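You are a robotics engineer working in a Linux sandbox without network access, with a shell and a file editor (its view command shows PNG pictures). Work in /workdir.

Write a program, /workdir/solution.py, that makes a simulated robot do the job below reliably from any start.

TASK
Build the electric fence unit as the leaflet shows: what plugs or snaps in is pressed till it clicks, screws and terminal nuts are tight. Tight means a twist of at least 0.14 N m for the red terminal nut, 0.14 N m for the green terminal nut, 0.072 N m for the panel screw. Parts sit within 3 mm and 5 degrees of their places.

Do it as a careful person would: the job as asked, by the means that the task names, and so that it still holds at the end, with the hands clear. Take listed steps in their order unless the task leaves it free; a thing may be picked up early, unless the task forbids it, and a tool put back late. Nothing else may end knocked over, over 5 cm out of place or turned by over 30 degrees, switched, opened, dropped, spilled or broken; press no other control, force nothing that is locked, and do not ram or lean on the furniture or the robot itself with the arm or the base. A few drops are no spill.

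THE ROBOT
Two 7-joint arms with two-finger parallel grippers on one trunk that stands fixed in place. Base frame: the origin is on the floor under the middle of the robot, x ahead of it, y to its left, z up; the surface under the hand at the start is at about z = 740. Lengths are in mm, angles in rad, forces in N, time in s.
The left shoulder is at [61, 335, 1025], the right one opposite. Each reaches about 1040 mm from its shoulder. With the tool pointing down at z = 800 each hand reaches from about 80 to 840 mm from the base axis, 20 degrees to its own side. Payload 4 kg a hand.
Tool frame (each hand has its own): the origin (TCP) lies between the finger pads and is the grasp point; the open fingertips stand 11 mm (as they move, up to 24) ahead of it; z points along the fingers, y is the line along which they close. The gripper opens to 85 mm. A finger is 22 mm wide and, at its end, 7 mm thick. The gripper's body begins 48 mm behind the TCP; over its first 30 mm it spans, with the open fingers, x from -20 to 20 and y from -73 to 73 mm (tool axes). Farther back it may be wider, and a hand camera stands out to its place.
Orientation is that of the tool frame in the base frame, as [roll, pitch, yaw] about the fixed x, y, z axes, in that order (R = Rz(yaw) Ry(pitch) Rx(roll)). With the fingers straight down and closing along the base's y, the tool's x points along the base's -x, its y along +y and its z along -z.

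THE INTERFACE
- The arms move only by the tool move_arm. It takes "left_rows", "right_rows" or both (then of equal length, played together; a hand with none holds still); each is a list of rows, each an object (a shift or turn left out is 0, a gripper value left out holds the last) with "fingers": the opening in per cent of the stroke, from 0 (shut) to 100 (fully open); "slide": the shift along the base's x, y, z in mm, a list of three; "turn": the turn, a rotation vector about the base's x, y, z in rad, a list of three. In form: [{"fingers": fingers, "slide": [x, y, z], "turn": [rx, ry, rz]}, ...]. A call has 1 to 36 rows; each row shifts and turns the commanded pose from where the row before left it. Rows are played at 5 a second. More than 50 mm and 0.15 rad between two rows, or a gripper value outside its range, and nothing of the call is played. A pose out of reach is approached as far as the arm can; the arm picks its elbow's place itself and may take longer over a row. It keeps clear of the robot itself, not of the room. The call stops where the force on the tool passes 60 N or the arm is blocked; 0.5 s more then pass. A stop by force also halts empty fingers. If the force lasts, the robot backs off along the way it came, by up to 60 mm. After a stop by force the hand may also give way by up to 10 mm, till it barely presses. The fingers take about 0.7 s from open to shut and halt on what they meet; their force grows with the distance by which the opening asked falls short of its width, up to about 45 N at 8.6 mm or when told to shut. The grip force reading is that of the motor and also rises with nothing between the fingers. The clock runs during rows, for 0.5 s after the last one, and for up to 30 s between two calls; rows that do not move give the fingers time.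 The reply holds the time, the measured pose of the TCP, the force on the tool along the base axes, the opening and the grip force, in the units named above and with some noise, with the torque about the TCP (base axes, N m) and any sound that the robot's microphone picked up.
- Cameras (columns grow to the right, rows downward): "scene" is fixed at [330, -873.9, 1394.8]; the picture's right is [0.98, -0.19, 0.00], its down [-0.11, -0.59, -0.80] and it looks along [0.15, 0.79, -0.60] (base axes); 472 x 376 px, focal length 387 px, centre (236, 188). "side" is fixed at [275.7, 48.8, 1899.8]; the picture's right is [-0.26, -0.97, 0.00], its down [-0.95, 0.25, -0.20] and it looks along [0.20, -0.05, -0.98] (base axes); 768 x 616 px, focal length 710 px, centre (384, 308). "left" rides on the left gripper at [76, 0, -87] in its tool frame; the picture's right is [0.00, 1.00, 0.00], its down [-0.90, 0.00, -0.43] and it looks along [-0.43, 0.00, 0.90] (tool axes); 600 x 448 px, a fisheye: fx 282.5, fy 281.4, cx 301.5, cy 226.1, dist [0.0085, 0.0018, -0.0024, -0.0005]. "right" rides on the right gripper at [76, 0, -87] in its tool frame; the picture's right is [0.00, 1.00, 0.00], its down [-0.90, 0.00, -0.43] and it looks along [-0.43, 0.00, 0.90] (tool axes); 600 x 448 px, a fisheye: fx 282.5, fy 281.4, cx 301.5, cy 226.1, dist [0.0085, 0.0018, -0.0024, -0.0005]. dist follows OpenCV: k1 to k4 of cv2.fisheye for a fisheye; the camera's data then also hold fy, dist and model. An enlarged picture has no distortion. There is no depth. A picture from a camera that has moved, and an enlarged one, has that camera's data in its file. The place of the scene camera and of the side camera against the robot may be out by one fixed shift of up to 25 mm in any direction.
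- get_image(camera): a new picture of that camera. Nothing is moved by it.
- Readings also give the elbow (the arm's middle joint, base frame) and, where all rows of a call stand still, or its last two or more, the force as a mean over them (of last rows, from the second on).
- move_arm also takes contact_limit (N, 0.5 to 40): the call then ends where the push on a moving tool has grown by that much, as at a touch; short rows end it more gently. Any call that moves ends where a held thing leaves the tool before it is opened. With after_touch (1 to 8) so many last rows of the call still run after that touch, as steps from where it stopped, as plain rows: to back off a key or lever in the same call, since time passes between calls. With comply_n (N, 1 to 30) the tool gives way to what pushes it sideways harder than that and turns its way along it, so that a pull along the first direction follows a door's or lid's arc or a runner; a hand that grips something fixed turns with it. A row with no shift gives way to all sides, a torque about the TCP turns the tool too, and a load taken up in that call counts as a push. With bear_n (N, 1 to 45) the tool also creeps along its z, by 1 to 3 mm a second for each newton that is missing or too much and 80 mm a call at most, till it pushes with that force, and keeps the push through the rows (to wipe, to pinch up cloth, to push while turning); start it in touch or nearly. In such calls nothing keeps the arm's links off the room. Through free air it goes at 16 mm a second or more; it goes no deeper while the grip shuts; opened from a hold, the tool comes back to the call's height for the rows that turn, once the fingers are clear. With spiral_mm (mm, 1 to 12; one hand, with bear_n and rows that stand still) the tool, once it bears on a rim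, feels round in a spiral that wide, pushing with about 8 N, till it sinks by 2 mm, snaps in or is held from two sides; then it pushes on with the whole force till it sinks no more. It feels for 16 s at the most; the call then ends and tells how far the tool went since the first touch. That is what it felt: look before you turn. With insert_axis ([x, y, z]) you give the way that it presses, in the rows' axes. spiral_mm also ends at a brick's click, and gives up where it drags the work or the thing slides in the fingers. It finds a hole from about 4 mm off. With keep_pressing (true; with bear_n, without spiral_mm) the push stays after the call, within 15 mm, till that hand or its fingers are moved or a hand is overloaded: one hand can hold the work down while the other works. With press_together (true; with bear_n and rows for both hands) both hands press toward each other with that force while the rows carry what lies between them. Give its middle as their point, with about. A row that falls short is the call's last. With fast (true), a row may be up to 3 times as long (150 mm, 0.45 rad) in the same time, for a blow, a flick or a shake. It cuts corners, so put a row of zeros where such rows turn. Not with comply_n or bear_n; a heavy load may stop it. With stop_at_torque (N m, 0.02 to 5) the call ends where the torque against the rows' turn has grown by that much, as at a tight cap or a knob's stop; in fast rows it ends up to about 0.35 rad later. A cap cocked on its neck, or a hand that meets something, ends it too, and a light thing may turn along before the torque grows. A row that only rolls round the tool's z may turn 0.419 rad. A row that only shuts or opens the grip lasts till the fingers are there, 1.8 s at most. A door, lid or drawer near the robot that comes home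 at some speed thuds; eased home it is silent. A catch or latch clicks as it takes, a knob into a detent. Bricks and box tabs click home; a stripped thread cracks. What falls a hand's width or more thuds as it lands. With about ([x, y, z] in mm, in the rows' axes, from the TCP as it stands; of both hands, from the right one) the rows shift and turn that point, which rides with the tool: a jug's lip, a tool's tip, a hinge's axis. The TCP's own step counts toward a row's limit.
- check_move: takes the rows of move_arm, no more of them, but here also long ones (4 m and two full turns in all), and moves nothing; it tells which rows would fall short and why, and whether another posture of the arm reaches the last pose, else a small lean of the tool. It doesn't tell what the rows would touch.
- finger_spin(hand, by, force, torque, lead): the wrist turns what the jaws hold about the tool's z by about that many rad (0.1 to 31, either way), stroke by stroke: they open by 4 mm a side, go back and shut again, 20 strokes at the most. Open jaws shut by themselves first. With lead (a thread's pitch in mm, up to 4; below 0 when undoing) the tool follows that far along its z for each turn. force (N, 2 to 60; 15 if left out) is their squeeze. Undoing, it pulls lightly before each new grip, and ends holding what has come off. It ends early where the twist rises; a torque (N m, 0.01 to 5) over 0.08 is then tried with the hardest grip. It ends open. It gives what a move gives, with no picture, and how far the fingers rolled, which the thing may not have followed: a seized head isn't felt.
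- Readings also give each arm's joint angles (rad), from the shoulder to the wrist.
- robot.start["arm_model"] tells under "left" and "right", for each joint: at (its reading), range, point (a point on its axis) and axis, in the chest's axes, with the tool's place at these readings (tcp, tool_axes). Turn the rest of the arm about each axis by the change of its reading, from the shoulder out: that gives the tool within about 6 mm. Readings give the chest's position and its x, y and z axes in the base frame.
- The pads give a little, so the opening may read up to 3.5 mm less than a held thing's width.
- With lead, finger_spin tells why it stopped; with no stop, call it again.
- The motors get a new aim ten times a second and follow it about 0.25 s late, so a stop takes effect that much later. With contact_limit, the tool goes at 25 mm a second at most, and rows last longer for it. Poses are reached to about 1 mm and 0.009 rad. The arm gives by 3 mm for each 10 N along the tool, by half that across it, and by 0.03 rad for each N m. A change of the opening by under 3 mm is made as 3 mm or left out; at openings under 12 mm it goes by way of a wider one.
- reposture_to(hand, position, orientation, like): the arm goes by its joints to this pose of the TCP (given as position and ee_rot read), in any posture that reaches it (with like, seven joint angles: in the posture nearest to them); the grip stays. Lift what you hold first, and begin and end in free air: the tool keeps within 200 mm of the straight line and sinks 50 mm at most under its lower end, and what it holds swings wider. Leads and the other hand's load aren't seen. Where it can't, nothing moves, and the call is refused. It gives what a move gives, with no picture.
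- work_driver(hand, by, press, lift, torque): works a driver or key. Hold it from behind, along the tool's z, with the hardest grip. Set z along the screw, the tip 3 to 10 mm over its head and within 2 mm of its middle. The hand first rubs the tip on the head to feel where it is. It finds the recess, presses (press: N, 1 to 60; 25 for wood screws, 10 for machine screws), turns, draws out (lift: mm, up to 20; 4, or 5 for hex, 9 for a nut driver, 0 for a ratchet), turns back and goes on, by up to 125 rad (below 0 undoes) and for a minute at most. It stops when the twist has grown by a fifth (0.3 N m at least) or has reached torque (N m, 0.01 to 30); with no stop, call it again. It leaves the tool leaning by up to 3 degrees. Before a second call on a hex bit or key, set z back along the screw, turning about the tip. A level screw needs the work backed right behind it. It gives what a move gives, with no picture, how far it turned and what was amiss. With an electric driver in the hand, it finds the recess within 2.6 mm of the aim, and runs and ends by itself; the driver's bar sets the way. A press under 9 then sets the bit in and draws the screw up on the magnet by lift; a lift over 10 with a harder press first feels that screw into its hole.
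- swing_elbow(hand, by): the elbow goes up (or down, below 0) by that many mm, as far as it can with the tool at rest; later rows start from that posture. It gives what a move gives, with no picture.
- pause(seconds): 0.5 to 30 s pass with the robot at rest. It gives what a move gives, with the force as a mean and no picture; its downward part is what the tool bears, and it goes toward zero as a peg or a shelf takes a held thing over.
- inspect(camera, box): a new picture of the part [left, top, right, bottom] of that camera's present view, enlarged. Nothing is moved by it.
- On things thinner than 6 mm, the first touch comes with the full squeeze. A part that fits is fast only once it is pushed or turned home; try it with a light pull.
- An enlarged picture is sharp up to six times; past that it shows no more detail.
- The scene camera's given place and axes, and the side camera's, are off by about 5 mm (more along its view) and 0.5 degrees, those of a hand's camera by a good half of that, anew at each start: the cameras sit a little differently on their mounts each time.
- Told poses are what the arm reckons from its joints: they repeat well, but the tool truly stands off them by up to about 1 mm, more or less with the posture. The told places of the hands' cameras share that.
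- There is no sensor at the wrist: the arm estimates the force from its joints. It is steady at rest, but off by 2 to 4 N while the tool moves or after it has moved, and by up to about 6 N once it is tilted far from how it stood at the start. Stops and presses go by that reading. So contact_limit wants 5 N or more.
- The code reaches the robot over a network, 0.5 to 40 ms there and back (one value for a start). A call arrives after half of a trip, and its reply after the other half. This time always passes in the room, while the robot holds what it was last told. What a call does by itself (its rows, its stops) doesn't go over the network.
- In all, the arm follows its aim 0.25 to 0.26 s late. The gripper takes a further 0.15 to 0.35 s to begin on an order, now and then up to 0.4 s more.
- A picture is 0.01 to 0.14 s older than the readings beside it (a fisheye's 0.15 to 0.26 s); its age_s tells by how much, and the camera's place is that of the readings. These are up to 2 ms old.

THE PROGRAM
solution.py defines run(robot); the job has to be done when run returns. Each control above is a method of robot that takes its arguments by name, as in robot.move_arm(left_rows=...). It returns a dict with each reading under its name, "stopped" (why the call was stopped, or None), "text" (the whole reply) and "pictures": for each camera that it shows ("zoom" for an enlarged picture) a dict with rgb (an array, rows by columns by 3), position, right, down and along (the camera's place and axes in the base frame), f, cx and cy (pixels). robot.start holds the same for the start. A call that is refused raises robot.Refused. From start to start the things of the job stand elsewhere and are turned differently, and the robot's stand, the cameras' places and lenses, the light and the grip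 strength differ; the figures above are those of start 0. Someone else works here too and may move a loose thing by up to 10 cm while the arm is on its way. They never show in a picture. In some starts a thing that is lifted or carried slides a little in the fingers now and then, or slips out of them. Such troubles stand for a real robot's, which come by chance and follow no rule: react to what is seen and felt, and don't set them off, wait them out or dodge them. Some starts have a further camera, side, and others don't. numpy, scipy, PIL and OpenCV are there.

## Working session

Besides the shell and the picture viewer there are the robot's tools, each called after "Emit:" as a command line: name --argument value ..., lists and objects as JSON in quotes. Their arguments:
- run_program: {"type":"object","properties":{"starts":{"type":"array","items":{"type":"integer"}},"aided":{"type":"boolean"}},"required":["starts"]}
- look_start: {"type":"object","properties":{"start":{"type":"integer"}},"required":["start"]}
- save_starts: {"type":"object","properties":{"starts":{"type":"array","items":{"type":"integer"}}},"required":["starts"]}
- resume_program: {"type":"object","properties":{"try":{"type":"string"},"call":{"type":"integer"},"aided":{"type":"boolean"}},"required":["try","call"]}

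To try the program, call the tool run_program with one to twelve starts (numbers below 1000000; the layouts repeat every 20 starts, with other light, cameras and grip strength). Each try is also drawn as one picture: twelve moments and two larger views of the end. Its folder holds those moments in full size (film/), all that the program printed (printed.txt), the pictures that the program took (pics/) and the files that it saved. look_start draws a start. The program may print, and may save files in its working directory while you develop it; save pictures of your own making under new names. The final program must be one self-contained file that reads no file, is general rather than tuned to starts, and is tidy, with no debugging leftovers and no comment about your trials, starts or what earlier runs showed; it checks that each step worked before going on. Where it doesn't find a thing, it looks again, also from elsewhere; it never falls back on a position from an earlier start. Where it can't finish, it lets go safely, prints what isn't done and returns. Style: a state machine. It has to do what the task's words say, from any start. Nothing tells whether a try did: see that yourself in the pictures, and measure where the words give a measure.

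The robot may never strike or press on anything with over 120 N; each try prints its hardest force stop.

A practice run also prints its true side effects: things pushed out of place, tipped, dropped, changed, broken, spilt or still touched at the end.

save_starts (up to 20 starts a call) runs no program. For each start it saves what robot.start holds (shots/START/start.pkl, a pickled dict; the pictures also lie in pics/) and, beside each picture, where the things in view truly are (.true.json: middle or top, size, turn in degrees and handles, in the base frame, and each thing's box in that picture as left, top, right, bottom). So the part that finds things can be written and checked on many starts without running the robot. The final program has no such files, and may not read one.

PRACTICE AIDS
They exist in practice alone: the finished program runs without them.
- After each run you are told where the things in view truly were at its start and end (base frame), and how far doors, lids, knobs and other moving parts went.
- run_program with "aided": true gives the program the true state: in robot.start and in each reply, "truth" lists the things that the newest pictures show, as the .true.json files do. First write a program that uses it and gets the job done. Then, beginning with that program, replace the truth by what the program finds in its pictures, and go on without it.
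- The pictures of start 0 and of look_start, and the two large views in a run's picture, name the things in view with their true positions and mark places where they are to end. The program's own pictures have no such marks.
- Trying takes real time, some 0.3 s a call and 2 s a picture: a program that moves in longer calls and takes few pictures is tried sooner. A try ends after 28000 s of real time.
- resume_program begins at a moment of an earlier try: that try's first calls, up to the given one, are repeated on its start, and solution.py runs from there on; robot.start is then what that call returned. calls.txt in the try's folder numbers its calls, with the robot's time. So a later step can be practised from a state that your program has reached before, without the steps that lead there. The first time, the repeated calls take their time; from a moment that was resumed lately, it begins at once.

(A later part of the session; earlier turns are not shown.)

```bash
cd /workdir && cat src/s50_find* src/s60_bench*
```

```text
# ----------------------------------------------------------------------------
# Finding things in pictures
# ----------------------------------------------------------------------------

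def render(view, model, T, samples=22):
    """A grid of pixel places round a model, and the solid that each one shows (-1 for none)."""
    uv = view.project(carry(T, model.corners))
    step = (uv.max(0) - uv.min(0)).max() / samples
    grid = np.stack(np.meshgrid(*(np.arange(a - 3.5 * step, b + 4 * step, step) for a, b in zip(uv.min(0), uv.max(0)))), -1)
    back = inverse(T)
    depth, solid = model.cast(carry(back, view.eye), view.ray(grid.reshape(-1, 2)) @ back[:3, :3].T)
    return grid, np.where(np.isfinite(depth), solid, -1).reshape(grid.shape[:2])


def agreement(view, model, grid, solid):
    """0 to 1: how far a rendered model has its colours in the picture, with bare ground round it."""
    matches, weights = [], []
    colours = np.array([s.colour for s in model.solids] + ["any"])[solid]
    for colour in set(colours.ravel()) - {"any"}:
        matches.append(view.has_colour(colour, grid[colours == colour]).mean())
        weights.append(math.sqrt((colours == colour).sum()))
    inside = (solid >= 0).astype(np.uint8)
    ring = grid[cv2.dilate(inside, np.ones((7, 7))) > cv2.dilate(inside, np.ones((3, 3)))]
    alike = np.any([view.has_colour(colour, ring) for colour in set(colours.ravel()) - {"any"}], 0)
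    apart = np.where(view.has_colour("ground", ring), 1, 0.5 * ~alike).mean()
    return np.average(matches, weights=weights) * (0.2 + 0.8 * apart) if matches else 0.0


def clear_views(views, model, T, most=3):
    """The views that show the model best: unhidden, near and from above."""
    corners = carry(T, model.corners[::max(len(model.corners) // 24, 1)])
    centre = carry(T, model.middle)
    rated = [(view.open_to(corners).mean(), view) for view in views]
    best = max([share for share, _ in rated] + [0.5])
    shown = [view for share, view in rated if share >= best - 0.15]
    return sorted(shown, key=lambda view: view.mm_per_pixel(centre) / unit(view.eye - centre)[2])[:most]


def examine(views, kind, T, slack=4.0):
    """Fits a part that lies about at T. Gives its pose and a score from 0 to 1."""
    views = clear_views(views, kind.model, T)
    if not views:
        return T, 0.0
    spin = 0.2 if len(kind.yaws(T, 1)) > 1 else 0
    tilt = 0.004 if lean_of(T) < 0.03 or len(views) < 2 else 0.02
    T = search_pose(views, kind.model, T, (slack, slack, 0, spin))
    T, share = fit_pose(views, kind.model, T, (3, 3, 0.7, tilt, tilt, spin), 1.0)
    colour = np.mean([agreement(view, kind.model, *render(view, kind.model, T)) for view in views])
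    return T, colour * math.sqrt(share)


def blobs(view, mask):
    """The middle and the pixels of each separate patch of a mask that lies wholly in the view."""
    mask = cv2.morphologyEx(mask.astype(np.uint8), cv2.MORPH_OPEN, np.ones((3, 3)))
    mask = cv2.morphologyEx(mask, cv2.MORPH_CLOSE, np.ones((3, 3)))
    count, labels, stats, middles = cv2.connectedComponentsWithStats(mask)
    for k in range(1, count):
        x, y, width, height, area = stats[k]
        if area >= 20 and view.lens.shows(np.array([(x, y), (x + width, y + height)]), 1).all():
            yield middles[k], np.argwhere(labels[y:y + height, x:x + width] == k)[:, ::-1] + (x, y)


def leads(view, kinds):
    """(kind, middle) for the patches that have about a kind's size and colours: of what is not ground,
    of what is neither ground nor white, and of what has the kind's own colours."""
    things = [*blobs(view, ~view.mask("ground")), *blobs(view, ~view.mask("ground", "white"))]
    for kind in kinds:
        small, medium, large = np.sort(kind.size)
        coloured = view.mask(*kind.colours)
        for middle, pixels in [*things, *blobs(view, coloured)]:
            area = len(pixels) * view.mm_per_pixel(view.on_level(middle, TABLE + 15)) ** 2
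            if 0.3 * small * medium < area < 2.4 * medium * large and coloured[view.index(pixels)].mean() > 0.5:
                yield kind, middle


def guess_poses(view, kind, middle, rest):
    """(score, pose) for each turn of a part that rests in a given way, as it would explain a blob; the best first."""
    guesses = []
    for yaw in kind.yaws(rest, math.pi / 8):
        T = flat_pose(0, 0, 0, yaw) @ rest
        centre = carry(T, kind.model.middle)
        T = shifted(T, view.on_level(middle, centre[2]) - centre)
        grid, solid = render(view, kind.model, T, 14)
        off = middle - grid[solid >= 0].mean(0)
        guesses.append((agreement(view, kind.model, grid + off, solid),
                        shifted(T, view.on_level(middle + off, centre[2]) - view.on_level(middle, centre[2]))))
    return sorted(guesses, key=lambda guess: -guess[0])


def settle(views, kind, T):
    """Tries all the ways in which a part that is about at T may rest. Gives the pose that accounts for
    the most edges, and its score."""
    grid, solid = render(views[0], kind.model, T)
    best = (0.0, T, 0.0)
    for rest in kind.rests:
        for _, guess in guess_poses(views[0], kind, grid[solid >= 0].mean(0), rest)[:4]:
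            found, score = examine(views, kind, guess, 6.0)
            edges = sum(Outline(view, kind.model, found).expected for view in views)
            hovering = abs(carry(found, kind.model.corners)[:, 2].min() - carry(rest, kind.model.corners)[:, 2].min())
            worth = score * edges ** 0.25 * math.exp(-max(hovering - 1.5, 0) / 5)
            #D note('    rest', round(lean_of(rest) / DEG), 'score', round(score, 2), 'edges', edges, 'z', round(hovering, 1), 'worth', round(worth, 2))
            best = max(best, (worth, found, score), key=lambda fit: fit[0])
    return best[1:]


def sightings(views, kinds, fallen):
    """(score, kind, pose) for all that looks like one of the kinds, standing, or also fallen over."""
    found, tried = [], []
    steepest_first = sorted(((view, *lead) for view in views for lead in leads(view, kinds)), key=lambda lead: lead[0].ray(lead[2])[2])
    for view, kind, middle in steepest_first:
        place = view.on_level(middle, TABLE + 15)
        earlier = [(seen, at, score) for other, seen, at, score in tried if other is kind and np.linalg.norm(at - place) < 20]
        if len(earlier) >= 5 or any(score > 0.65 or (seen is view and np.linalg.norm(at - place) < 1.5) for seen, at, score in earlier):
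            continue
        score, T = max((guess_poses(view, kind, middle, rest)[0] for rest in kind.rests[:None if fallen else 1]),
                       key=lambda guess: guess[0])
        if score > 0.4:
            T, score = examine(views, kind, T)
            found.append((score, kind, T))
        tried.append((kind, view, place, score))
    return found


def white_rectangles(views, size, z, most=4):
    """Poses, on the table, of the places that look like a white rectangle of this size at height z."""
    cell = 4.0
    points = np.stack(np.meshgrid(np.arange(100, 1100, cell), np.arange(-800, 800, cell), [z], indexing="ij"), -1)[:, :, 0]
    white, seen = np.zeros((2, *points.shape[:2]), np.float32)
    for view in views:
        shown = view.open_to(points.reshape(-1, 3)).reshape(seen.shape)
        white[shown] += view.has_colour("metal", view.project(points[shown])) - 0.5
        seen += shown
    white /= np.maximum(seen, 1)
    a, b = np.meshgrid(*[np.arange(-45, 46) * cell] * 2, indexing="ij")
    yaws = np.arange(0, math.pi, math.pi / 24)
    response = []
    for yaw in yaws:
        out = np.maximum(np.abs(a * math.cos(yaw) + b * math.sin(yaw)) - size[0] / 2,
                         np.abs(b * math.cos(yaw) - a * math.sin(yaw)) - size[1] / 2)
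        inner, outer = out < 0, (out >= 0) & (out < 24)
        response.append(cv2.filter2D(white, -1, inner / inner.sum() - outer / outer.sum()))
    response = np.array(response)
    for _ in range(most):
        k, i, j = np.unravel_index(response.argmax(), response.shape)
        yield flat_pose(*points[i, j, :2], TABLE, yaws[k])
        response[:, max(i - 15, 0):i + 15, max(j - 15, 0):j + 15] = -1


def find_white_box(views, model, size, z):
    """The pose of the housing or the panel, and the share of its edges that shows there."""
    best = (None, 0.0)
    for guess in white_rectangles(views, size, TABLE + z):
        for T in (guess, guess @ flat_pose(0, 0, 0, math.pi)):
            chosen = clear_views(views, model, T)
            if chosen:
                T = search_pose(chosen, model, T, (20, 20, 0, 0.15))
                best = max(best, fit_pose(chosen, model, T, (4, 4, 4, 0.01, 0.01, 0.02), 3.0), key=lambda fit: fit[1])
    return best


def calibrate(views, housing):
    """The housing's pose and the camera's mount that make one hand's views of the housing agree,
    and by how many mm the views still differ."""
    rim, mount = pose((0, 0, RIM)), NOMINAL_MOUNT
    for span in ((14, 14, 12, 0.05), (3, 3, 3, 0.01)):
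        seen = []
        for view in views:
            view.camera = view.tool @ mount
            T = search_pose([view], HOUSING.model, housing, span)
            T, _ = fit_pose([view], HOUSING.model, T, (5, 5, 5, 0.02, 0.02, 0.02))
            seen.append(inverse(view.camera) @ T @ rim)

        def unpack(x):
            return flat_pose(x[0], x[1], TABLE + x[2], x[3]), NOMINAL_MOUNT @ pose(x[4:7], x[7:])

        def misses(x):
            T, mount = unpack(x)
            found = [view.tool @ mount @ one for view, one in zip(views, seen)]
            apart = [np.r_[(F - T @ rim)[:3, 3] / 0.4, turn_between(T, F) / 0.002] for F in found]
            return np.r_[np.ravel(apart), x[2] / 0.5, x[4:] / (2, 2, 4, 0.004, 0.004, 0.004)]

        fit = least_squares(misses, np.r_[housing[:2, 3], 0, yaw_of(housing), np.zeros(6)], loss="soft_l1", f_scale=2)
        housing, mount = unpack(fit.x)
    return housing, mount, 0.4 * np.abs(fit.fun[:-7].reshape(-1, 6)[:, :3]).max()


def blade_evidence(view, T):
    """How much better a relay's blade fits a view's edges at pose T than a quarter turn from it."""
    view = view.behind([(RELAY_BODY, T)])
    totals = []
    for turn in (0, math.pi / 2):
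        outline = Outline(view, RELAY_BLADE, T @ flat_pose(0, 0, 0, turn), 2.0, 0.5)
        places = outline.uv[:, None] + np.linspace(-0.4, 0.4, 5)[:, None] / outline.scale * outline.normals[:, None]
        contrast = view.contrast(places, outline.normals[:, None], 1.0).max(1)
        totals.append((contrast / (contrast + 10) - 0.3).sum() * 2 * outline.scale)
    return totals[0] - totals[1]


def fit_in_hand(view, kind, T):
    """The pose of a held part that is thought to be at T, and the share of its edges that shows there. Between
    the pads it can slide and swivel. One camera tells little of how far off a small part is, so that is weighed
    against where it was gripped, and where its weight would have drawn it."""
    model, pads = kind.model, view.tool[:3, [2, 0, 1]]
    fits = [fit_pose([view], model, search_pose([view], model, T, span, pads), (2, 2, 1, 0.02, 0.015, swivel), axes=pads)
            for span, swivel in (((1.5, 3, 1.5, 0), 0.02), ((10, 7, 0, 0.2), 0.05))]
    found, share = fits[int(fits[1][1] > fits[0][1] + 0.07)]
    middle = carry(found, model.middle)
    blur = 0.2 * np.linalg.norm(middle - view.eye) / np.sort(kind.size)[1]
    farther = np.linspace(-8, 8, 161)[:, None] * unit(middle - view.eye)
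    slide = middle + farther - carry(T, model.middle)
    aside, down = np.linalg.norm(slide[:, :2], axis=1), slide[:, 2]
    doubt = ((farther ** 2).sum(1) / blur ** 2 + np.minimum((aside / 0.9) ** 2, 7 + (aside / 4) ** 2)
             + np.minimum((down / 0.6) ** 2, 5 + (down / 5) ** 2))
    #D note('  in hand', slide[doubt.argmin()], 'raw', round(slide[80, 2], 1), turn_between(T, found) / DEG, round(fits[0][1], 2), round(fits[1][1], 2))
    return shifted(found, farther[doubt.argmin()]), share
# ----------------------------------------------------------------------------
# What stands where on the table
# ----------------------------------------------------------------------------

MAP_CORNER = np.array([0.0, -1000.0])
MAP_SHAPE = (1200, 2000)
CELL = 4
CELLS = MAP_CORNER + CELL * (np.moveaxis(np.indices((MAP_SHAPE[0] // CELL, MAP_SHAPE[1] // CELL)), 0, -1) + 0.5)


def fill_hull(image, places, value):
    """Fills the convex hull of some (column, row) places."""
    corners = np.round(8 * np.clip(places, -4000, 4000)).astype(np.int32)
    cv2.fillConvexPoly(image, cv2.convexHull(corners), value, shift=3)


def read_view(view, placed):
    """For each pixel: down to which height over the table its line of sight is known to be free (255: none),
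    and whether it shows something unknown."""
    ground = view.mask("ground")
    free, known = np.where(ground, 0, 255).astype(np.uint8), np.zeros(ground.shape, np.uint8)
    for model, T in placed + view.blockers:
        for solid in model.solids:
            corners = carry(T, solid.corners)
            if view.lens.shows(view.project(corners), -300).any():
                shape = np.zeros_like(known)
                fill_hull(shape, view.project(corners), 1)
                known |= shape
                shown = (shape > 0) if solid.colour == "any" else (shape > 0) & (view.mask(solid.colour) | ground)
                free[shown] = np.maximum(free[shown] % 255, int(np.clip(corners[:, 2].max() - TABLE, 0, 254)))
    return cv2.dilate(free, np.ones((3, 3))), (cv2.dilate(known, np.ones((7, 7))) == 0) & ~ground


def scan_ground(views, placed):
    """For each cell: whether it is on the green table, and how high something unknown may stand on it.
    An unknown thing is what shows in the pictures, is none of the placed things, and that no view sees past."""
    readings = [(view, *read_view(view, placed)) for view in views]

    def votes(cells, z):
        points = np.column_stack([CELLS[cells], np.full(cells.sum(), z)])
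        counts = np.zeros((len(points), 3), int)
        for view, free, strange in readings:
            uv = view.project(points)
            at = view.index(uv)
            counts += np.stack([view.has_colour("table", uv), free[at] < z - TABLE, strange[at]], 1) & view.lens.shows(uv)[:, None]
        maps = np.zeros((3, *cells.shape), int)
        maps[:, cells] = counts.T
        return maps

    green = (votes(np.ones(CELLS.shape[:2], bool), TABLE)[0] >= 2).astype(np.uint8)
    table = np.zeros_like(green)
    fill_hull(table, np.argwhere(cv2.morphologyEx(green, cv2.MORPH_OPEN, np.ones((5, 5))))[:, ::-1], 1)
    heights = np.full(table.shape, TABLE, np.float32)
    cells = cv2.dilate(cv2.erode(table, np.ones((7, 7))), np.ones((1, 101))) > 0
    for z in (4, 10, 16, 22, 28, 36, 46, 58, 70, 85, 100, 115):
        _, past, strange = votes(cells, TABLE + z)
        filled = (past == 0) & (strange >= 2)
        heights[filled] = TABLE + (1.1 * z + 4 if z < 115 else 300)
        if z >= 22:
            cells = cv2.dilate(filled.astype(np.uint8), np.ones((3, 3))) > 0
    return table, np.minimum(heights, TABLE + standing_limit(heights > TABLE))


def standing_limit(footprints):
    """How high things with these footprints can stand: by their thickness, and leaning back from their fronts."""
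    solid = ndimage.binary_fill_holes(ndimage.binary_closing(footprints, np.ones((3, 3))) | footprints)
    labels, count = ndimage.label(solid)
    thickness = np.r_[0, ndimage.maximum(ndimage.distance_transform_edt(solid), labels, np.arange(1, count + 1))]
    rows = np.arange(len(solid))[:, None]
    from_front = rows - np.maximum.accumulate(np.where(solid, 0, rows), 0)
    return np.minimum(20 + 2.5 * CELL * thickness[labels], 32 + 2 * CELL * from_front).astype(np.float32)


class Relief:
    """The height of all that stands on the table, for each square millimetre, in tenths of a millimetre."""

    def __init__(self, placed, unknown):
        heights = np.full(MAP_SHAPE, 10 * TABLE, np.int16)
        pieces = [carry(T, solid.corners) for model, T in placed for solid in model.solids]
        for corners in sorted(pieces, key=lambda corners: corners[:, 2].max()):
            fill_hull(heights, (corners[:, :2] - MAP_CORNER)[:, ::-1], round(10 * corners[:, 2].max()))
        self.widened = {0: np.maximum(heights, (10 * unknown).astype(np.int16).repeat(CELL, 0).repeat(CELL, 1))}

    def over(self, points, margin):
        """How far the things within `margin` of some points stand over them, at the most."""
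        if margin not in self.widened:
            disc = cv2.getStructuringElement(cv2.MORPH_ELLIPSE, (2 * margin + 1,) * 2)
            self.widened[margin] = cv2.dilate(self.widened[0], disc)
        i, j = np.clip(np.round(points[:, :2] - MAP_CORNER), 0, np.subtract(MAP_SHAPE, 1)).astype(int).T
        return float((self.widened[margin][i, j] / 10 - points[:, 2]).max())


class Part:
    """A part that lies loose. It is not `sure` while it may have fallen over unseen."""

    def __init__(self, kind, T, sure):
        self.kind, self.pose, self.sure = kind, T, sure

    @property
    def middle(self):
        return carry(self.pose, self.kind.model.middle)

    @property
    def fallen(self):
        return lean_of(self.pose) > 0.5


class Bench:
    """The housing, the parts that are fitted (in its frame), the loose parts and all the rest."""

    def __init__(self):
        self.housing = None
        self.fitted = [(HOUSING, np.eye(4))]
        self.loose = []
        self.lost = []
        self.rack = None
        self.table = np.zeros(CELLS.shape[:2], np.uint8)
        self.unknown = np.full(CELLS.shape[:2], TABLE, np.float32)

    def seat_of(self, kind):
        return next(T for other, T in self.fitted if other is kind)

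    def pose_of(self, kind):
        return self.housing @ self.seat_of(kind)

    def unit(self):
        """(model, pose) for the housing and all that is fitted to it."""
        return [] if self.housing is None else [(kind.model, self.housing @ T) for kind, T in self.fitted]

    def placed(self, without=None):
        """(model, pose) for all the known things."""
        loose = [(part.kind.model, part.pose) for part in self.loose if part is not without]
        return self.unit() + loose + ([] if self.rack is None else [(RACK, self.rack)])

    def around(self, part):
        """The known things that may hide a part."""
        return [(model, T) for model, T in self.placed(part) if model.gap(carry(inverse(T), [part.middle]))[0] < 100]

    def relief(self, without=None, caution=1.0):
        """The relief without one loose part. The heights of the unknown things are upper bounds;
        for the low ones among them, `caution` is the share of that bound to reckon with."""
        labels, _ = ndimage.label(self.unknown > TABLE)
        tall = np.isin(labels, labels[self.unknown > TABLE + 130])
        return Relief(self.placed(without), TABLE + (self.unknown - TABLE) * np.where(tall, 1, caution))

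    def lose(self, part):
        """Notes that a part is not where it was thought to be."""
        self.loose.remove(part)
        self.lost.append(part)

    def doubt(self, part):
        """What speaks against a sighting: something else has stood there before, or it was looked for there in vain."""
        i, j = np.clip((part.middle[:2] - MAP_CORNER) // CELL, 0, np.subtract(self.unknown.shape, 1)).astype(int)
        in_vain = sum(other.kind is part.kind and np.linalg.norm(other.middle - part.middle) < 12 for other in self.lost)
        return 0.15 * (self.unknown[i, j] > TABLE) + 0.1 * in_vain

    def find_parts(self, views, wanted, fallen):
        """Adds the missing parts that show in the views. `wanted` lists a kind for each part that is yet to be fitted."""
        def missing(kind):
            return wanted.count(kind) > sum(part.kind is kind for part in self.loose)

        views = [view.behind(self.unit()) for view in views]
        if missing(PANEL):
            T, share = find_white_box(views, PANEL.model, (178, 248), PANEL_TOP)
            if share > 0.4:
                self.loose.append(Part(PANEL, T, True))
        views = [view.behind([(PANEL.model, part.pose) for part in self.loose if part.kind is PANEL]) for view in views]
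        kinds = [kind for kind in dict.fromkeys(wanted) if missing(kind) and kind is not PANEL]
        found = [(score, Part(kind, T, not fallen)) for score, kind, T in sightings(views, kinds, fallen) if score > 0.33]
        for score, part in sorted(found, key=lambda one: self.doubt(one[1]) - one[0]):
            taken = any(model.gap(carry(inverse(T), [part.middle]))[0] < 2.5 for model, T in self.placed())
            #D note('sighting', part.kind.name, part.middle, round(lean_of(part.pose) / DEG), round(score, 2), 'doubt', self.doubt(part), 'taken' if taken else '') if fallen else None
            if missing(part.kind) and not taken:
                self.loose.append(part)
                #D note('stock', part.kind.name, part.pose[:3, 3], round(yaw_of(part.pose) / DEG), round(lean_of(part.pose) / DEG), round(score, 2))
        if self.rack is None:
            self.rack = next((shifted(part.pose, -RACK_SLOT * UP) for part in self.loose if part.kind is YELLOW_FUSE and not part.fallen), None)

    def take_stock(self, views, wide_views, wanted):
        """Notes all that a survey's views show. Once the table has been surveyed, parts may also have fallen over."""
        for part in list(self.loose):
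            if part.kind is PANEL or examine([view.behind(self.unit()) for view in views], part.kind, part.pose)[1] < 0.3:
                self.loose.remove(part)
        self.find_parts(views, wanted, self.table.any())
        self.table, self.unknown = scan_ground(views + wide_views, self.placed())

    def free_spots(self, relief, radius):
        """(place, room) for places on the green table that have more room round them than `radius`."""
        clear = (relief.widened[0][::CELL, ::CELL] <= 10 * (TABLE + 1)) & (self.table > 0)
        room = CELL * cv2.distanceTransform(clear.astype(np.uint8), cv2.DIST_L2, 3)[::5, ::5]
        return list(zip(CELLS[::5, ::5][room > radius], room[room > radius]))
```

```bash
cd /workdir && cat src/s70_plan*
```

```text
# ----------------------------------------------------------------------------
# Choosing a hand and a grasp
# ----------------------------------------------------------------------------

TOP_PITCHES = (0, 6, -6, 12, -12, 20, -20, 30, -30, 40, -40)
SIDE_PITCHES = (180, *(sign * pitch for pitch in (35, 45, 55, 70, 90, 125, 135, 145) for sign in (1, -1)))
OPEN_TO_TAKE = 8.0
OPEN_TO_LEAVE = 5.0
STOPOVER_COST = 15.0
# Room beside the hand, room under it, and what it costs to have no more than that.
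MARGINS = ((6, 3.0, 0.0), (3, 2.0, 1.5), (1, 1.0, 5.0))


def clearance_cost(relief, T, opening):
    """The cost of how near the hand, at pose T, comes to the things beside it; None where it hits them."""
    points, behind = gripper_points(opening)
    points = carry(T, points)
    for beside, under, cost in MARGINS:
        if relief.over(points - np.where(behind, under, 0.4)[:, None] * UP, beside) <= 0:
            return cost
    return None


class Grasp:
    """The tool's pose in a part's frame, the width between the pads, and how much of that may be lost
    as the part turns between them."""

    def __init__(self, tool, width, give, cost):
        self.tool, self.width, self.give, self.cost = tool, width, give, cost

    def fits(self, opening):
        return -4 - self.give < opening - self.width < 2.5


def vary_grip(kind, grip, pitches, offsets, cost, give=0.0):
    """The grasps that a grip allows at which nothing but the pads touches the part."""
    flips = (0, math.pi) if kind.symmetry == 1 else (0,)
    for (rank, depth), pitch, offset, flip in itertools.product(enumerate(grip.depths), pitches, offsets, flips):
        tool = (flat_pose(*grip.point, grip.heading - math.pi / 2 + flip) @ pose(turn=(0, pitch * DEG, 0))
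                @ POINTING_DOWN @ pose((offset, 0, depth - tip_length(grip.width))))
        gaps = [kind.model.gap(carry(tool, gripper_points(grip.width + more)[0])).min() for more in (3, OPEN_TO_TAKE)]
        if gaps[0] > 0.8 and gaps[1] > 1.5:
            yield Grasp(tool, grip.width, give, cost + 0.8 * rank + (offset / 5.5) ** 2)


@functools.lru_cache(None)
def top_grasps(kind, thorough=False):
    """The usual grasps from above; or many more, for a part that stands in a tight place."""
    pitches, offsets = (range(-54, 55, 3), (0, 5, -5, 9, -9)) if thorough else (TOP_PITCHES, (0, 6, -6))
    return [grasp for choice, grip in enumerate(kind.grips) for grasp in vary_grip(kind, grip, pitches, offsets, 0.5 * choice + thorough)]


@functools.lru_cache(None)
def skew_grasps(kind):
    """Grasps from above, across a part's corners: good enough to lift it out of a tight place."""
    grip, grasps = kind.grips[0], []
    upper = kind.model.corners[kind.model.corners[:, 2] > grip.point[2] - grip.depths[0]]
    for heading in np.delete(np.arange(12), [0, 6]) * math.pi / 12 if kind.symmetry == 2 else ():
        width = round(np.ptp(upper[:, :2] @ (math.cos(heading), math.sin(heading))), 1)
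        if width + OPEN_TO_TAKE < STROKE:
            skewed = Grip(heading, width, grip.point[2], (grip.depths[0], 0.5, -1))
            grasps += vary_grip(kind, skewed, range(-45, 46, 3), (0, 8, -8), 3, max(width - min(grip.width for grip in kind.grips), 1))
    return grasps


@functools.lru_cache(None)
def side_grasps(kind):
    """Grasps at the waist, across the way in which the part has fallen, by which it can be tipped up again."""
    grips = [Grip(heading + math.pi / 2, round(kind.size[int(heading == X)], 1), kind.waist, (7, 4, 2)) for heading in kind.headings]
    return [grasp for grip in grips for grasp in vary_grip(kind, grip, SIDE_PITCHES, (0, 4, -4, 7, -7), 1)]


class Plan:
    """Which hand takes a part by which grasp, from which pose of it to which, for which step."""

    def __init__(self, hand, grasp, start, goal, step, cost):
        self.hand, self.grasp, self.start, self.goal, self.step, self.cost = hand, grasp, start, goal, step, cost

    def route(self):
        """The tool's way, roughly, from where it is now."""
        hand, poses = self.hand, []
        last, yaw = hand.pose, hand.yaw
        for T in (self.start @ self.grasp.tool, self.goal @ self.grasp.tool):
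            above = hand.within_reach(shifted(T, 100 * UP))
            poses += hand.path(last, above, yaw, hand.winding(above))[::-1][::4][::-1] + [T, above]
            last, yaw = above, hand.winding(above)
        return poses


def plans_between(starts, goals, step=None):
    """The plans that join two sets of holds, the best first."""
    plans = [Plan(*key, start, goals[key][1], step, key[1].cost + cost + goals[key][0])
             for key, (cost, start) in starts.items() if key in goals]
    return sorted(plans, key=lambda plan: plan.cost)


def cost_between(starts, goals):
    return min((key[1].cost + cost + goals[key][0] for key, (cost, _) in starts.items() if key in goals), default=math.inf)


class Planner:
    """Finds the ways to bring a loose part to its seat."""

    def __init__(self, hands, bench, part, caution, thorough):
        self.hands, self.bench, self.part, self.kind = hands, bench, part, part.kind
        self.relief = bench.relief(part, caution)
        usual = top_grasps(part.kind) + (side_grasps(part.kind) if part.fallen else [])
        self.grasps = top_grasps(part.kind, True) + skew_grasps(part.kind) if thorough and not part.fallen else usual
        self.takes = self.holds(part.pose)
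        self.grasps = list(dict.fromkeys([*usual, *(grasp for _, grasp in self.takes)]))

    def holds(self, T, opening=OPEN_TO_TAKE, lift=20.0, steepest=61.0):
        """The ways to hold the part at pose T and to raise it straight by `lift`: for each (hand, grasp)
        the cost and the pose, of those that are the same for this part, to take it by."""
        found = {}
        for grasp, turn in itertools.product(self.grasps, self.kind.turns):
            tool = T @ turn @ grasp.tool
            lean = math.acos(np.clip(-tool[2, 2], -1, 1)) / DEG
            if abs(tool[2, 1]) > 0.1 or lean > steepest:
                continue
            hands = [hand for hand in self.hands if hand.can_take(tool) and hand.can_take(shifted(tool, lift * UP))]
            cost = clearance_cost(self.relief, tool, grasp.width + opening) if hands else None
            for hand in hands if cost is not None else ():
                strain = cost + lean / 14 * (1 + (lean / 50) ** 2) + 0.08 * hand.twist(tool) ** 2 + (hand.stretch(tool) / REACH[1]) ** 8
                if strain < found.get((hand, grasp), (math.inf,))[0]:
                    found[hand, grasp] = (strain, T @ turn)
        return found

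    def seat_holds(self, step):
        """The ways to hold the part where it is let go over its seat."""
        found = {}
        for rank, height in enumerate(step.let_go):
            T = shifted(self.bench.pose_of(step.parent) @ step.seat, height * UP)
            for key, (cost, goal) in self.holds(T, OPEN_TO_LEAVE, step.hover - height + 5, step.steepest).items():
                if not key[1].give and cost + 2.5 * rank < found.get(key, (math.inf,))[0]:
                    found[key] = (cost + 2.5 * rank, goal)
        return found

    def table_steps(self, crews, rests, most=6):
        """For some free places of the table that both crews of hands reach well, the best first:
        steps that set the part down there, resting and turned in various ways."""
        def awkwardness(spot, room):
            T = tool_pose((*spot, TABLE + 40))
            return max(min(abs(hand.stretch(T) - 480) for hand in crew) for crew in crews) - 3 * self.part.fallen * min(room, 90)

        model, tried = self.kind.model, []
        poses = [flat_pose(0, 0, 0, yaw) @ rest for rest in rests for yaw in self.kind.yaws(rest, math.pi / 4)]
        poses = [shifted(T, carry(T, model.middle) * (-1, -1, 0)) for T in poses]
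        outline = model.edge_points(6.0)
        spots = self.bench.free_spots(self.relief, self.kind.size[:2].min() / 2 + 25)
        for spot, _ in sorted(spots, key=lambda spot: awkwardness(*spot)):
            if len(tried) < most and all(np.linalg.norm(spot - other) > 60 for other in tried):
                seats = [shifted(T, (*spot, 0)) for T in poses]
                steps = [Step(self.kind, None, seat, 0, 25) for seat in seats if self.relief.over(carry(seat, outline), 12) <= 1]
                if steps:
                    tried.append(spot)
                    yield steps

    def stopovers(self, seats):
        """Plans to free places of the table from which the part can go on to its seat, if need be by being
        tipped further up there. A part that has fallen may be laid on its side, too."""
        rests = [flat_pose(0, 0, TABLE)]
        if self.part.fallen:
            lying = [rest for rest in self.kind.rests if abs(lean_of(rest) - math.pi / 2) < 0.3]
            rests = lying if self.kind.rests[0][2, 3] > TABLE else rests + lying
        for steps in self.table_steps([{hand for hand, _ in holds} for holds in (self.takes, seats)], rests):
            there = {step: self.holds(step.seat) for step in steps}
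            to_go = {step: cost_between(there[step], seats) for step in steps}
            for _ in range(2):
                to_go = {step: min(to_go[step], *(STOPOVER_COST + cost_between(there[step], there[other]) + to_go[other] for other in steps))
                         for step in steps}
            plans = [plan for step in steps if to_go[step] < math.inf for plan in plans_between(self.takes, there[step], step)[:2]]
            yield from sorted(plans, key=lambda plan: plan.cost + to_go[plan.step])[:4]

    def tumbles(self):
        """Plans that set an upturned part down askew, so that it falls on its side."""
        rests = [shifted(tipped(self.kind.model, heading, 2.15), 8 * UP) for heading in self.kind.headings]
        for steps in self.table_steps([{hand for hand, _ in self.takes}], rests, 2):
            plans = [plan for step in steps for plan in plans_between(self.takes, self.holds(step.seat), step)]
            yield from sorted(plans, key=lambda plan: plan.cost)[:4]

    def plans(self, step, dislike):
        """The plans for a step, the best first: to the seat at one go, then by way of a stopover."""
        seats = self.seat_holds(step)
        direct = plans_between(self.takes, seats, step)
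        #D note('  holds', len(self.takes), len(seats), len(direct))
        yield from sorted(direct, key=lambda plan: plan.cost + dislike(plan))[:8]
        if self.takes and seats:
            yield from self.stopovers(seats)
            if lean_of(self.part.pose) > 2.5:
                yield from self.tumbles()


def slant_viewpoints(hands, relief, target, slant):
    """(hand, pose) pairs, the best first, from which a camera has a clear view of a point at about this slant."""
    found = []
    for distance, hand, twist in itertools.product((220, 280, 340), hands, np.arange(-7, 8) * 0.37):
        azimuth = hand.bearing(target) + twist
        T = hand.viewpoint(target, distance, twist, (1.12 - slant) * np.array([-math.sin(azimuth), math.cos(azimuth), 0]), 0.42)
        way = unit(carry(T, hand.mount[:3, 3]) - target)
        if abs(math.asin(way[2]) - slant) < 0.36 * slant and hand.can_take(T):
            sight = target + way * np.arange(15, distance, 3)[:, None]
            if relief.over(sight, 6) < 0 and relief.over(carry(T, gripper_points(STROKE)[0]), 12) < -10:
                found.append((distance / 100 + abs(abs(twist) - 1.7) + hands.index(hand) * 3, hand, T))
    return [(hand, T) for _, hand, T in sorted(found, key=lambda option: option[0])]


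def pushing_poses(hands, relief, point):
    """(hand, pose) pairs, the best first, at which the shut fingertips lie on a point and are clear of all else."""
    found = []
    for hand, twist in itertools.product(hands, np.arange(-10, 11) * 0.26):
        T = tool_pose(point + tip_length(0) * UP, hand.bearing(point) + math.pi + twist)
        T = hand.within_reach(T, point, (REACH[0], REACH[1] - 15))
        cost = clearance_cost(relief, shifted(T, 2 * UP), 0)
        if cost is not None and hand.can_take(T):
            found.append((cost + 20 * np.linalg.norm(yaw_and_lean(T)[1]) + 0.1 * twist ** 2 + hands.index(hand), hand, T))
    return [(hand, T) for _, hand, T in sorted(found, key=lambda option: option[0])]
```

```bash
cd /workdir && sed -n 1,300p src/s80_job.py
```

```text
# ----------------------------------------------------------------------------
# The job: a state machine. Each state is a method that returns the next one.
# ----------------------------------------------------------------------------

LOOKOUTS = ((600, 0), (600, 170), (600, -170), (480, 80), (720, 80))
CALIBRATION_VIEWS = ((290, 0.0, 0.0), (290, 1.3, 0.0), (270, -1.3, -0.1), (250, -2.7, -0.3))
SURVEY_GRID = ((-140, 60), (30, 60), (190, 60), (190, 240), (30, 240), (-140, 240), (-140, 430), (30, 430), (190, 430))
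SURVEY_SHIFTS = ((0, 0), (-50, 80), (20, -50), (-90, 20))
SEARCH_GRID = ((-55, -55), (55, -55), (55, 55), (-55, 55))
MOST_SETBACKS = 8
MOST_TAKES = 9
MOST_ALIGNMENTS = 4
SNAP_FORCE = 28


class Progress:
    """How the present step has gone so far."""

    def __init__(self):
        self.setbacks = self.surveys = self.takes = self.alignments = self.spins = self.stalls = 0
        self.failed_grasps = []
        self.in_seat = self.fast = False
        self.turned = 0.0


class Job:
    def __init__(self, robot):
        self.robot = robot
        self.right, self.left = self.hands = Hand(robot, "right"), Hand(robot, "left")
        self.hand = self.left
        self.bench = Bench()
        self.relief = self.bench.relief()
        self.todo = list(STEPS)
        self.progress = Progress()
        self.part = self.plan = None
        self.held = None        # the part's pose in the tool's frame
        self.offset = None      # the pose in which it is to be let go, in its seat's frame
        self.home = None        # the tool's pose that brings it there
        self.state = self.locate

    def run(self):
        while self.state is not None:
            try:
                #D note('==', self.state.__name__, self.todo[0].kind.name if self.todo else '', job=self)
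                self.state = self.state()
            except (Setback, self.robot.Refused) as setback:
                print(f"{self.state.__name__}: {setback}")
                #D note('SETBACK', setback)
                self.progress.setbacks += 1
                self.state = self.recover if self.progress.setbacks < MOST_SETBACKS else self.stop

    # What the states share

    def park(self):
        place = (330, 600 * self.hand.side, TABLE + 300)
        self.hand.fly(tool_pose(place, self.hand.bearing(place) + math.pi), self.relief, STROKE)

    def use(self, hand):
        """Makes this the working hand, with the other one out of its way."""
        if hand is not self.hand:
            self.park()
            self.hand = hand
        return hand

    def hands_in_turn(self):
        return sorted(self.hands, key=lambda hand: hand is not self.hand)

    def use_nearest(self, point):
        """Uses the hand that has a point better within its reach; the working one where they are about equal."""
        return self.use(min(self.hands, key=lambda hand: np.linalg.norm(point - hand.shoulder) - 60 * (hand is self.hand)))

    def view_housing(self, distance, twist=0.0, lean=0.0):
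        hand, housing = self.hand, self.bench.housing
        hand.fly(hand.viewpoint(carry(housing, RIM * UP), distance, twist, (0, lean, 0)), self.relief, STROKE)
        return hand.look(carry(housing, rectangle(200, 270, RIM)))

    def slant_views(self, slant, border):
        """Pictures of the part from one side after another."""
        part, taken = self.part, []
        target = part.middle - 0.35 * part.kind.size[2] * UP * (not part.fallen)
        for hand, T in slant_viewpoints(self.hands_in_turn(), self.bench.relief(part), target, slant):
            if all(np.linalg.norm(turn_between(T, other)) > 0.9 for other in taken):
                if self.use(hand).can_follow(hand.path(hand.pose, T, hand.yaw, hand.winding(T))):
                    hand.fly(T, self.relief, STROKE)
                    taken.append(T)
                    yield hand.look_at(part.kind.model, part.pose, border, self.bench.around(part))

    def find_parent(self, step, load=()):
        """Measures anew where a step's parent is, as the unit has some play in its fixture.
        Gives its pose, and a close view of the seat."""
        bench, parent = self.bench, step.parent
        T = bench.pose_of(parent)
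        blockers = [*load, *((model, at) for model, at in bench.unit() if model is not parent.model)]
        views = [self.hand.look(None, blockers), self.hand.look_at(step.kind.model, T @ step.seat, 25, blockers)]
        useful, model = (views[:1], EMPTY_HOUSING) if parent is HOUSING else (views, parent.model)
        T = search_pose(useful, model, T, (4, 4, 0, 0.02))
        T, share = fit_pose(useful, model, T, (2, 2, 0.5, 0.002, 0.002, 0.01))
        #D note('  parent', (T - bench.pose_of(parent))[:3, 3], round(yaw_of(T) / DEG, 2), round(share, 2)); keep(self, 'parent', views, [(parent.model, T)])
        if share < 0.25:
            raise Setback(f"the {parent.name} is not seen where it should be")
        bench.housing = flat_pose(*(T @ inverse(bench.seat_of(parent)))[:2, 3], TABLE, yaw_of(T))
        return T, views[1].behind([(parent.model, T)])

    def seat_pose(self, step, parent=None):
        if step.parent is None:
            return step.seat
        return (self.bench.pose_of(step.parent) if parent is None else parent) @ step.seat

    def load(self):
        """Points of the held part, in the tool's frame."""
        return carry(self.held, self.part.kind.model.edge_points(6.0))

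    def proud(self):
        """How far the tool still is over where it is to end."""
        return self.hand.position[2] - self.home[2, 3]

    def see_held(self, blockers=()):
        """Measures how the part sits in the fingers. Gives its pose, and the share of its edges that shows there."""
        hand, kind = self.hand, self.part.kind
        hand.go([], rest=1)
        view = hand.look() if kind is PANEL else hand.look_at(kind.model, hand.pose @ self.held, 10, blockers)
        T, share = fit_in_hand(view, kind, view.tool @ self.held)
        #D keep(self, 'held', [view], [(kind.model, T)])
        if share >= 0.3 and not self.plan.grasp.give:
            self.held = inverse(view.tool) @ T
        return T, share

    def beside_seat(self):
        """Whether the held part is seen to have gone down beside its seat."""
        seat, middle = self.seat_pose(self.plan.step), self.part.kind.model.middle
        T, share = self.see_held(self.bench.unit())
        #D note('  beside', carry(T, middle) - carry(seat, middle), round(lean_of(T) / DEG, 1), round(share, 2))
        return share > 0.45 and (np.linalg.norm((carry(T, middle) - carry(seat, middle))[:2]) > 3 or lean_of(T) > 8 * DEG)

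    def let_go(self, T):
        """Opens the fingers, and notes the part as lying at T."""
        self.hand.grip(max(self.hand.opening, self.plan.grasp.width) + OPEN_TO_LEAVE)
        self.held = None
        self.part.pose, self.part.sure = T, False
        self.bench.loose.append(self.part)
        self.relief = self.bench.relief()

    def touch_top(self):
        """Lowers the shut fingertips onto the part in its seat."""
        step = self.todo[0]
        top = carry(self.seat_pose(step), step.kind.model.high[2] * UP)
        options = pushing_poses(self.hands_in_turn(), self.bench.relief(self.part), top)
        if not options:
            raise Setback(f"there is no room for the fingertips on the {step.kind.name}")
        hand, self.home = options[0]
        self.use(hand).fly(shifted(self.home, 25 * UP), self.relief, 0)
        hand.trim(self.home)
        hand.descend(shifted(self.home, -3 * UP), 20, 7)
        #D note('  top felt', round(self.proud(), 1))

    # Getting to know the table

    def locate(self):
        """Finds the housing."""
        hand, views = self.use(self.right), []
        for place in LOOKOUTS:
            hand.fly(hand.viewpoint(np.array([*place, TABLE]), 450, 0, (0, -0.2, 0)), self.relief, STROKE)
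            views.append(hand.look())
            if len(views) > 1:
                T, share = find_white_box(views, EMPTY_HOUSING, (170, 240), RIM)
                #D note('housing', None if T is None else (T[:3, 3], yaw_of(T) / DEG), share); keep(self, 'locate', views, [] if T is None else [(EMPTY_HOUSING, T)])
                if share > 0.45:
                    self.bench.housing = flat_pose(*T[:2, 3], TABLE, yaw_of(T))
                    self.relief = self.bench.relief()
                    return self.calibrate
        print("The housing is not to be seen.")
        return self.stop

    def calibrate(self):
        """Measures, on the housing, how each camera sits on its hand."""
        change = self.progress.setbacks % 4
        for hand in self.hands:
            self.use(hand)
            views = [self.view_housing(distance + 8 * change, (twist + 0.2 * change) * hand.side, lean)
                     for distance, twist, lean in CALIBRATION_VIEWS]
            housing, mount, error = calibrate(views, self.bench.housing)
            #D note('calibrated', housing[:3, 3], yaw_of(housing) / DEG, mount[:3, 3], round(error, 2)); keep(self, 'calib', views, [(HOUSING.model, housing)])
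            if error > 2:
                raise Setback(f"the {hand.name} camera's views of the housing differ by {error:.1f} mm")
            self.bench.housing, hand.mount = housing, mount
        return self.survey

    def survey(self):
        """Looks over the table on both sides of the housing, and notes all that stands there."""
        shift = SURVEY_SHIFTS[self.progress.surveys % len(SURVEY_SHIFTS)]
        self.progress.surveys += 1
        views, wide_views = [], []
        for hand in self.hands_in_turn():
            self.use(hand)
            for x, y in np.add(SURVEY_GRID, shift):
                target = self.bench.housing[:3, 3] + (x, y * hand.side, 0)
                hand.fly(hand.viewpoint(target, 370), self.relief, STROKE)
                views.append(hand.look(box=CLEAR_VIEW))
                wide_views.append(hand.look())
        #D keep(self, 'survey', views + wide_views, None)
        self.bench.take_stock(views, wide_views, [step.kind for step in self.todo])
        self.relief = self.bench.relief()
        return self.choose

    def search(self):
        """Looks for a lost part round the place where it was last seen."""
        place = np.array([*self.part.middle[:2], TABLE])
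        hand, views, count = self.use_nearest(place), [], len(self.bench.loose)
        for x, y in SEARCH_GRID:
            hand.fly(hand.viewpoint(place + (x, y, 0), 320), self.relief, STROKE)
            views.append(hand.look(box=CLEAR_VIEW))
        #D keep(self, 'search', views, None)
        self.bench.find_parts(views, [step.kind for step in self.todo if step.kind is self.part.kind], True)
        self.relief = self.bench.relief()
        return self.choose if len(self.bench.loose) > count and self.progress.setbacks % 2 else self.survey

    # Taking a part

    def choose(self):
        """Picks the part for the next step."""
        if not self.todo:
            return self.stop
        step = self.todo[0]
        parts = [part for part in self.bench.loose if part.kind is step.kind]
        if parts:
            self.part = min(parts, key=lambda part: np.linalg.norm(part.middle - self.seat_pose(step)[:3, 3]))
            return self.sight
        if self.progress.surveys < len(SURVEY_SHIFTS):
            return self.survey
        print(f"No {step.kind.name} is to be seen.")
        return self.stop

    def sight(self):
        """Looks at the part from above, to be sure of its place; and from the sides, where it may have fallen over."""
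        part, kind = self.part, self.part.kind
        hand = self.use_nearest(part.middle)
        hand.fly(hand.viewpoint(part.middle, 200 + 0.7 * kind.size.max()), self.relief, STROKE)
        views = [hand.look_at(kind.model, part.pose, 20, self.bench.around(part))]
        T, score = examine(views, kind, part.pose)
        if kind.headings and score > 0.2 and (score < 0.55 or not part.sure):
            views += itertools.islice(self.slant_views(0.75, 15), 2)
            T, score = settle(views, kind, T)
        #D note('  sight', (T - part.pose)[:3, 3], round(wrap(yaw_of(T) - yaw_of(part.pose)) / DEG, 1), 'lean', round(lean_of(T) / DEG), round(score, 2)); keep(self, 'sight', views, [(kind.model, T)])
        if score < 0.3:
            raise Setback(f"the {kind.name} is no longer where it was")
        part.pose, part.sure = T, True
        self.relief = self.bench.relief()
        return self.orient if kind is RELAY and not part.fallen else self.prepare

    def orient(self):
        """Looks under the relay from the side. From above it is the same at each quarter turn, but its blade is not."""
        part, evidence = self.part, 0.0
        for view in itertools.islice(self.slant_views(0.38, 8), 3):
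            found, _ = fit_pose([view], RELAY.model, part.pose, (1, 1, 1, 0, 0, 0.02), 2.0)
            evidence += blade_evidence(view, found)
            #D note('  blade', round(evidence, 1)); keep(self, 'blade', [view], [(RELAY.model, found)])
            if abs(evidence) > 6:
                break
        if evidence < 0 or evidence == 0 and self.progress.takes % 2:
            part.pose = part.pose @ flat_pose(0, 0, 0, math.pi / 2)
        return self.prepare

    def prepare(self):
        """Chooses the hand and the grasp; in a tight place, with less caution towards things that it cannot make out."""
        part, progress = self.part, self.progress
        if progress.takes >= MOST_TAKES:
            print(f"The {part.kind.name} does not go to its seat.")
            return self.stop

        def dislike(plan):
            return 0.5 * (plan.hand is not self.hand) + 2 * progress.failed_grasps.count(plan.grasp)

        for caution, thorough in ((1, False), (0.6, False), (0.6, True), (0, True))[:3 + (progress.setbacks > 1)]:
            for plan in Planner(self.hands, self.bench, part, caution, thorough).plans(self.todo[0], dislike):
                if self.use(plan.hand).can_follow(plan.route()):
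                    self.plan, self.offset = plan, inverse(self.seat_pose(plan.step)) @ plan.goal
                    #D note('  plan', plan.hand.name, 'direct' if plan.step.parent else f'via {plan.goal[:2, 3]} tilt {lean_of(plan.goal) / DEG:.0f}', 'cost', round(plan.cost, 1), 'grasp', round(plan.grasp.cost, 1), plan.grasp.width, 'lean', yaw_and_lean(plan.start @ plan.grasp.tool)[1] / DEG, yaw_and_lean(plan.goal @ plan.grasp.tool)[1] / DEG)
                    return self.approach
                #D note('  cannot follow', plan.hand.name, round(plan.cost, 1))
        raise Setback(f"no hand can take the {part.kind.name} to its seat")

    def approach(self):
        """Brings the open fingers over the part, looks once more, and lowers them round it."""
        hand, part, plan, kind = self.hand, self.part, self.plan, self.part.kind
        if kind is PANEL:
            view = self.view_housing(290, hand.twist(plan.goal @ plan.grasp.tool))
            T, share = fit_pose([view.behind([(PANEL.model, part.pose)])], HOUSING.model, self.bench.housing, (2, 2, 0.5, 0.002, 0.002, 0.01), 2.0)
            self.bench.housing = T if share > 0.4 else self.bench.housing
        tool = plan.start @ plan.grasp.tool
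        top = carry(part.pose, kind.model.corners)[:, 2].max()
        hover = shifted(tool, (top + 30 + tip_length(plan.grasp.width) - tool[2, 3]) * UP)
        hand.fly(hover, self.relief, plan.grasp.width + OPEN_TO_TAKE)
        view = hand.look_at(kind.model, part.pose, 15, self.bench.around(part))
        shown = view.open_to(carry(part.pose, kind.model.corners)).mean()
        if shown > 0.5:
            T, score = examine([view], kind, plan.start, 3.0)
            #D note('  hover', (T - plan.start)[:3, 3], round(wrap(yaw_of(T) - yaw_of(plan.start)) / DEG, 1), round(score, 2)); keep(self, 'hover', [view], [(kind.model, T)])
            if score < 0.28:
                raise Setback(f"the {kind.name} is no longer where it was")
            plan.start = slid_to(plan.start, T, kind.model.middle)
```

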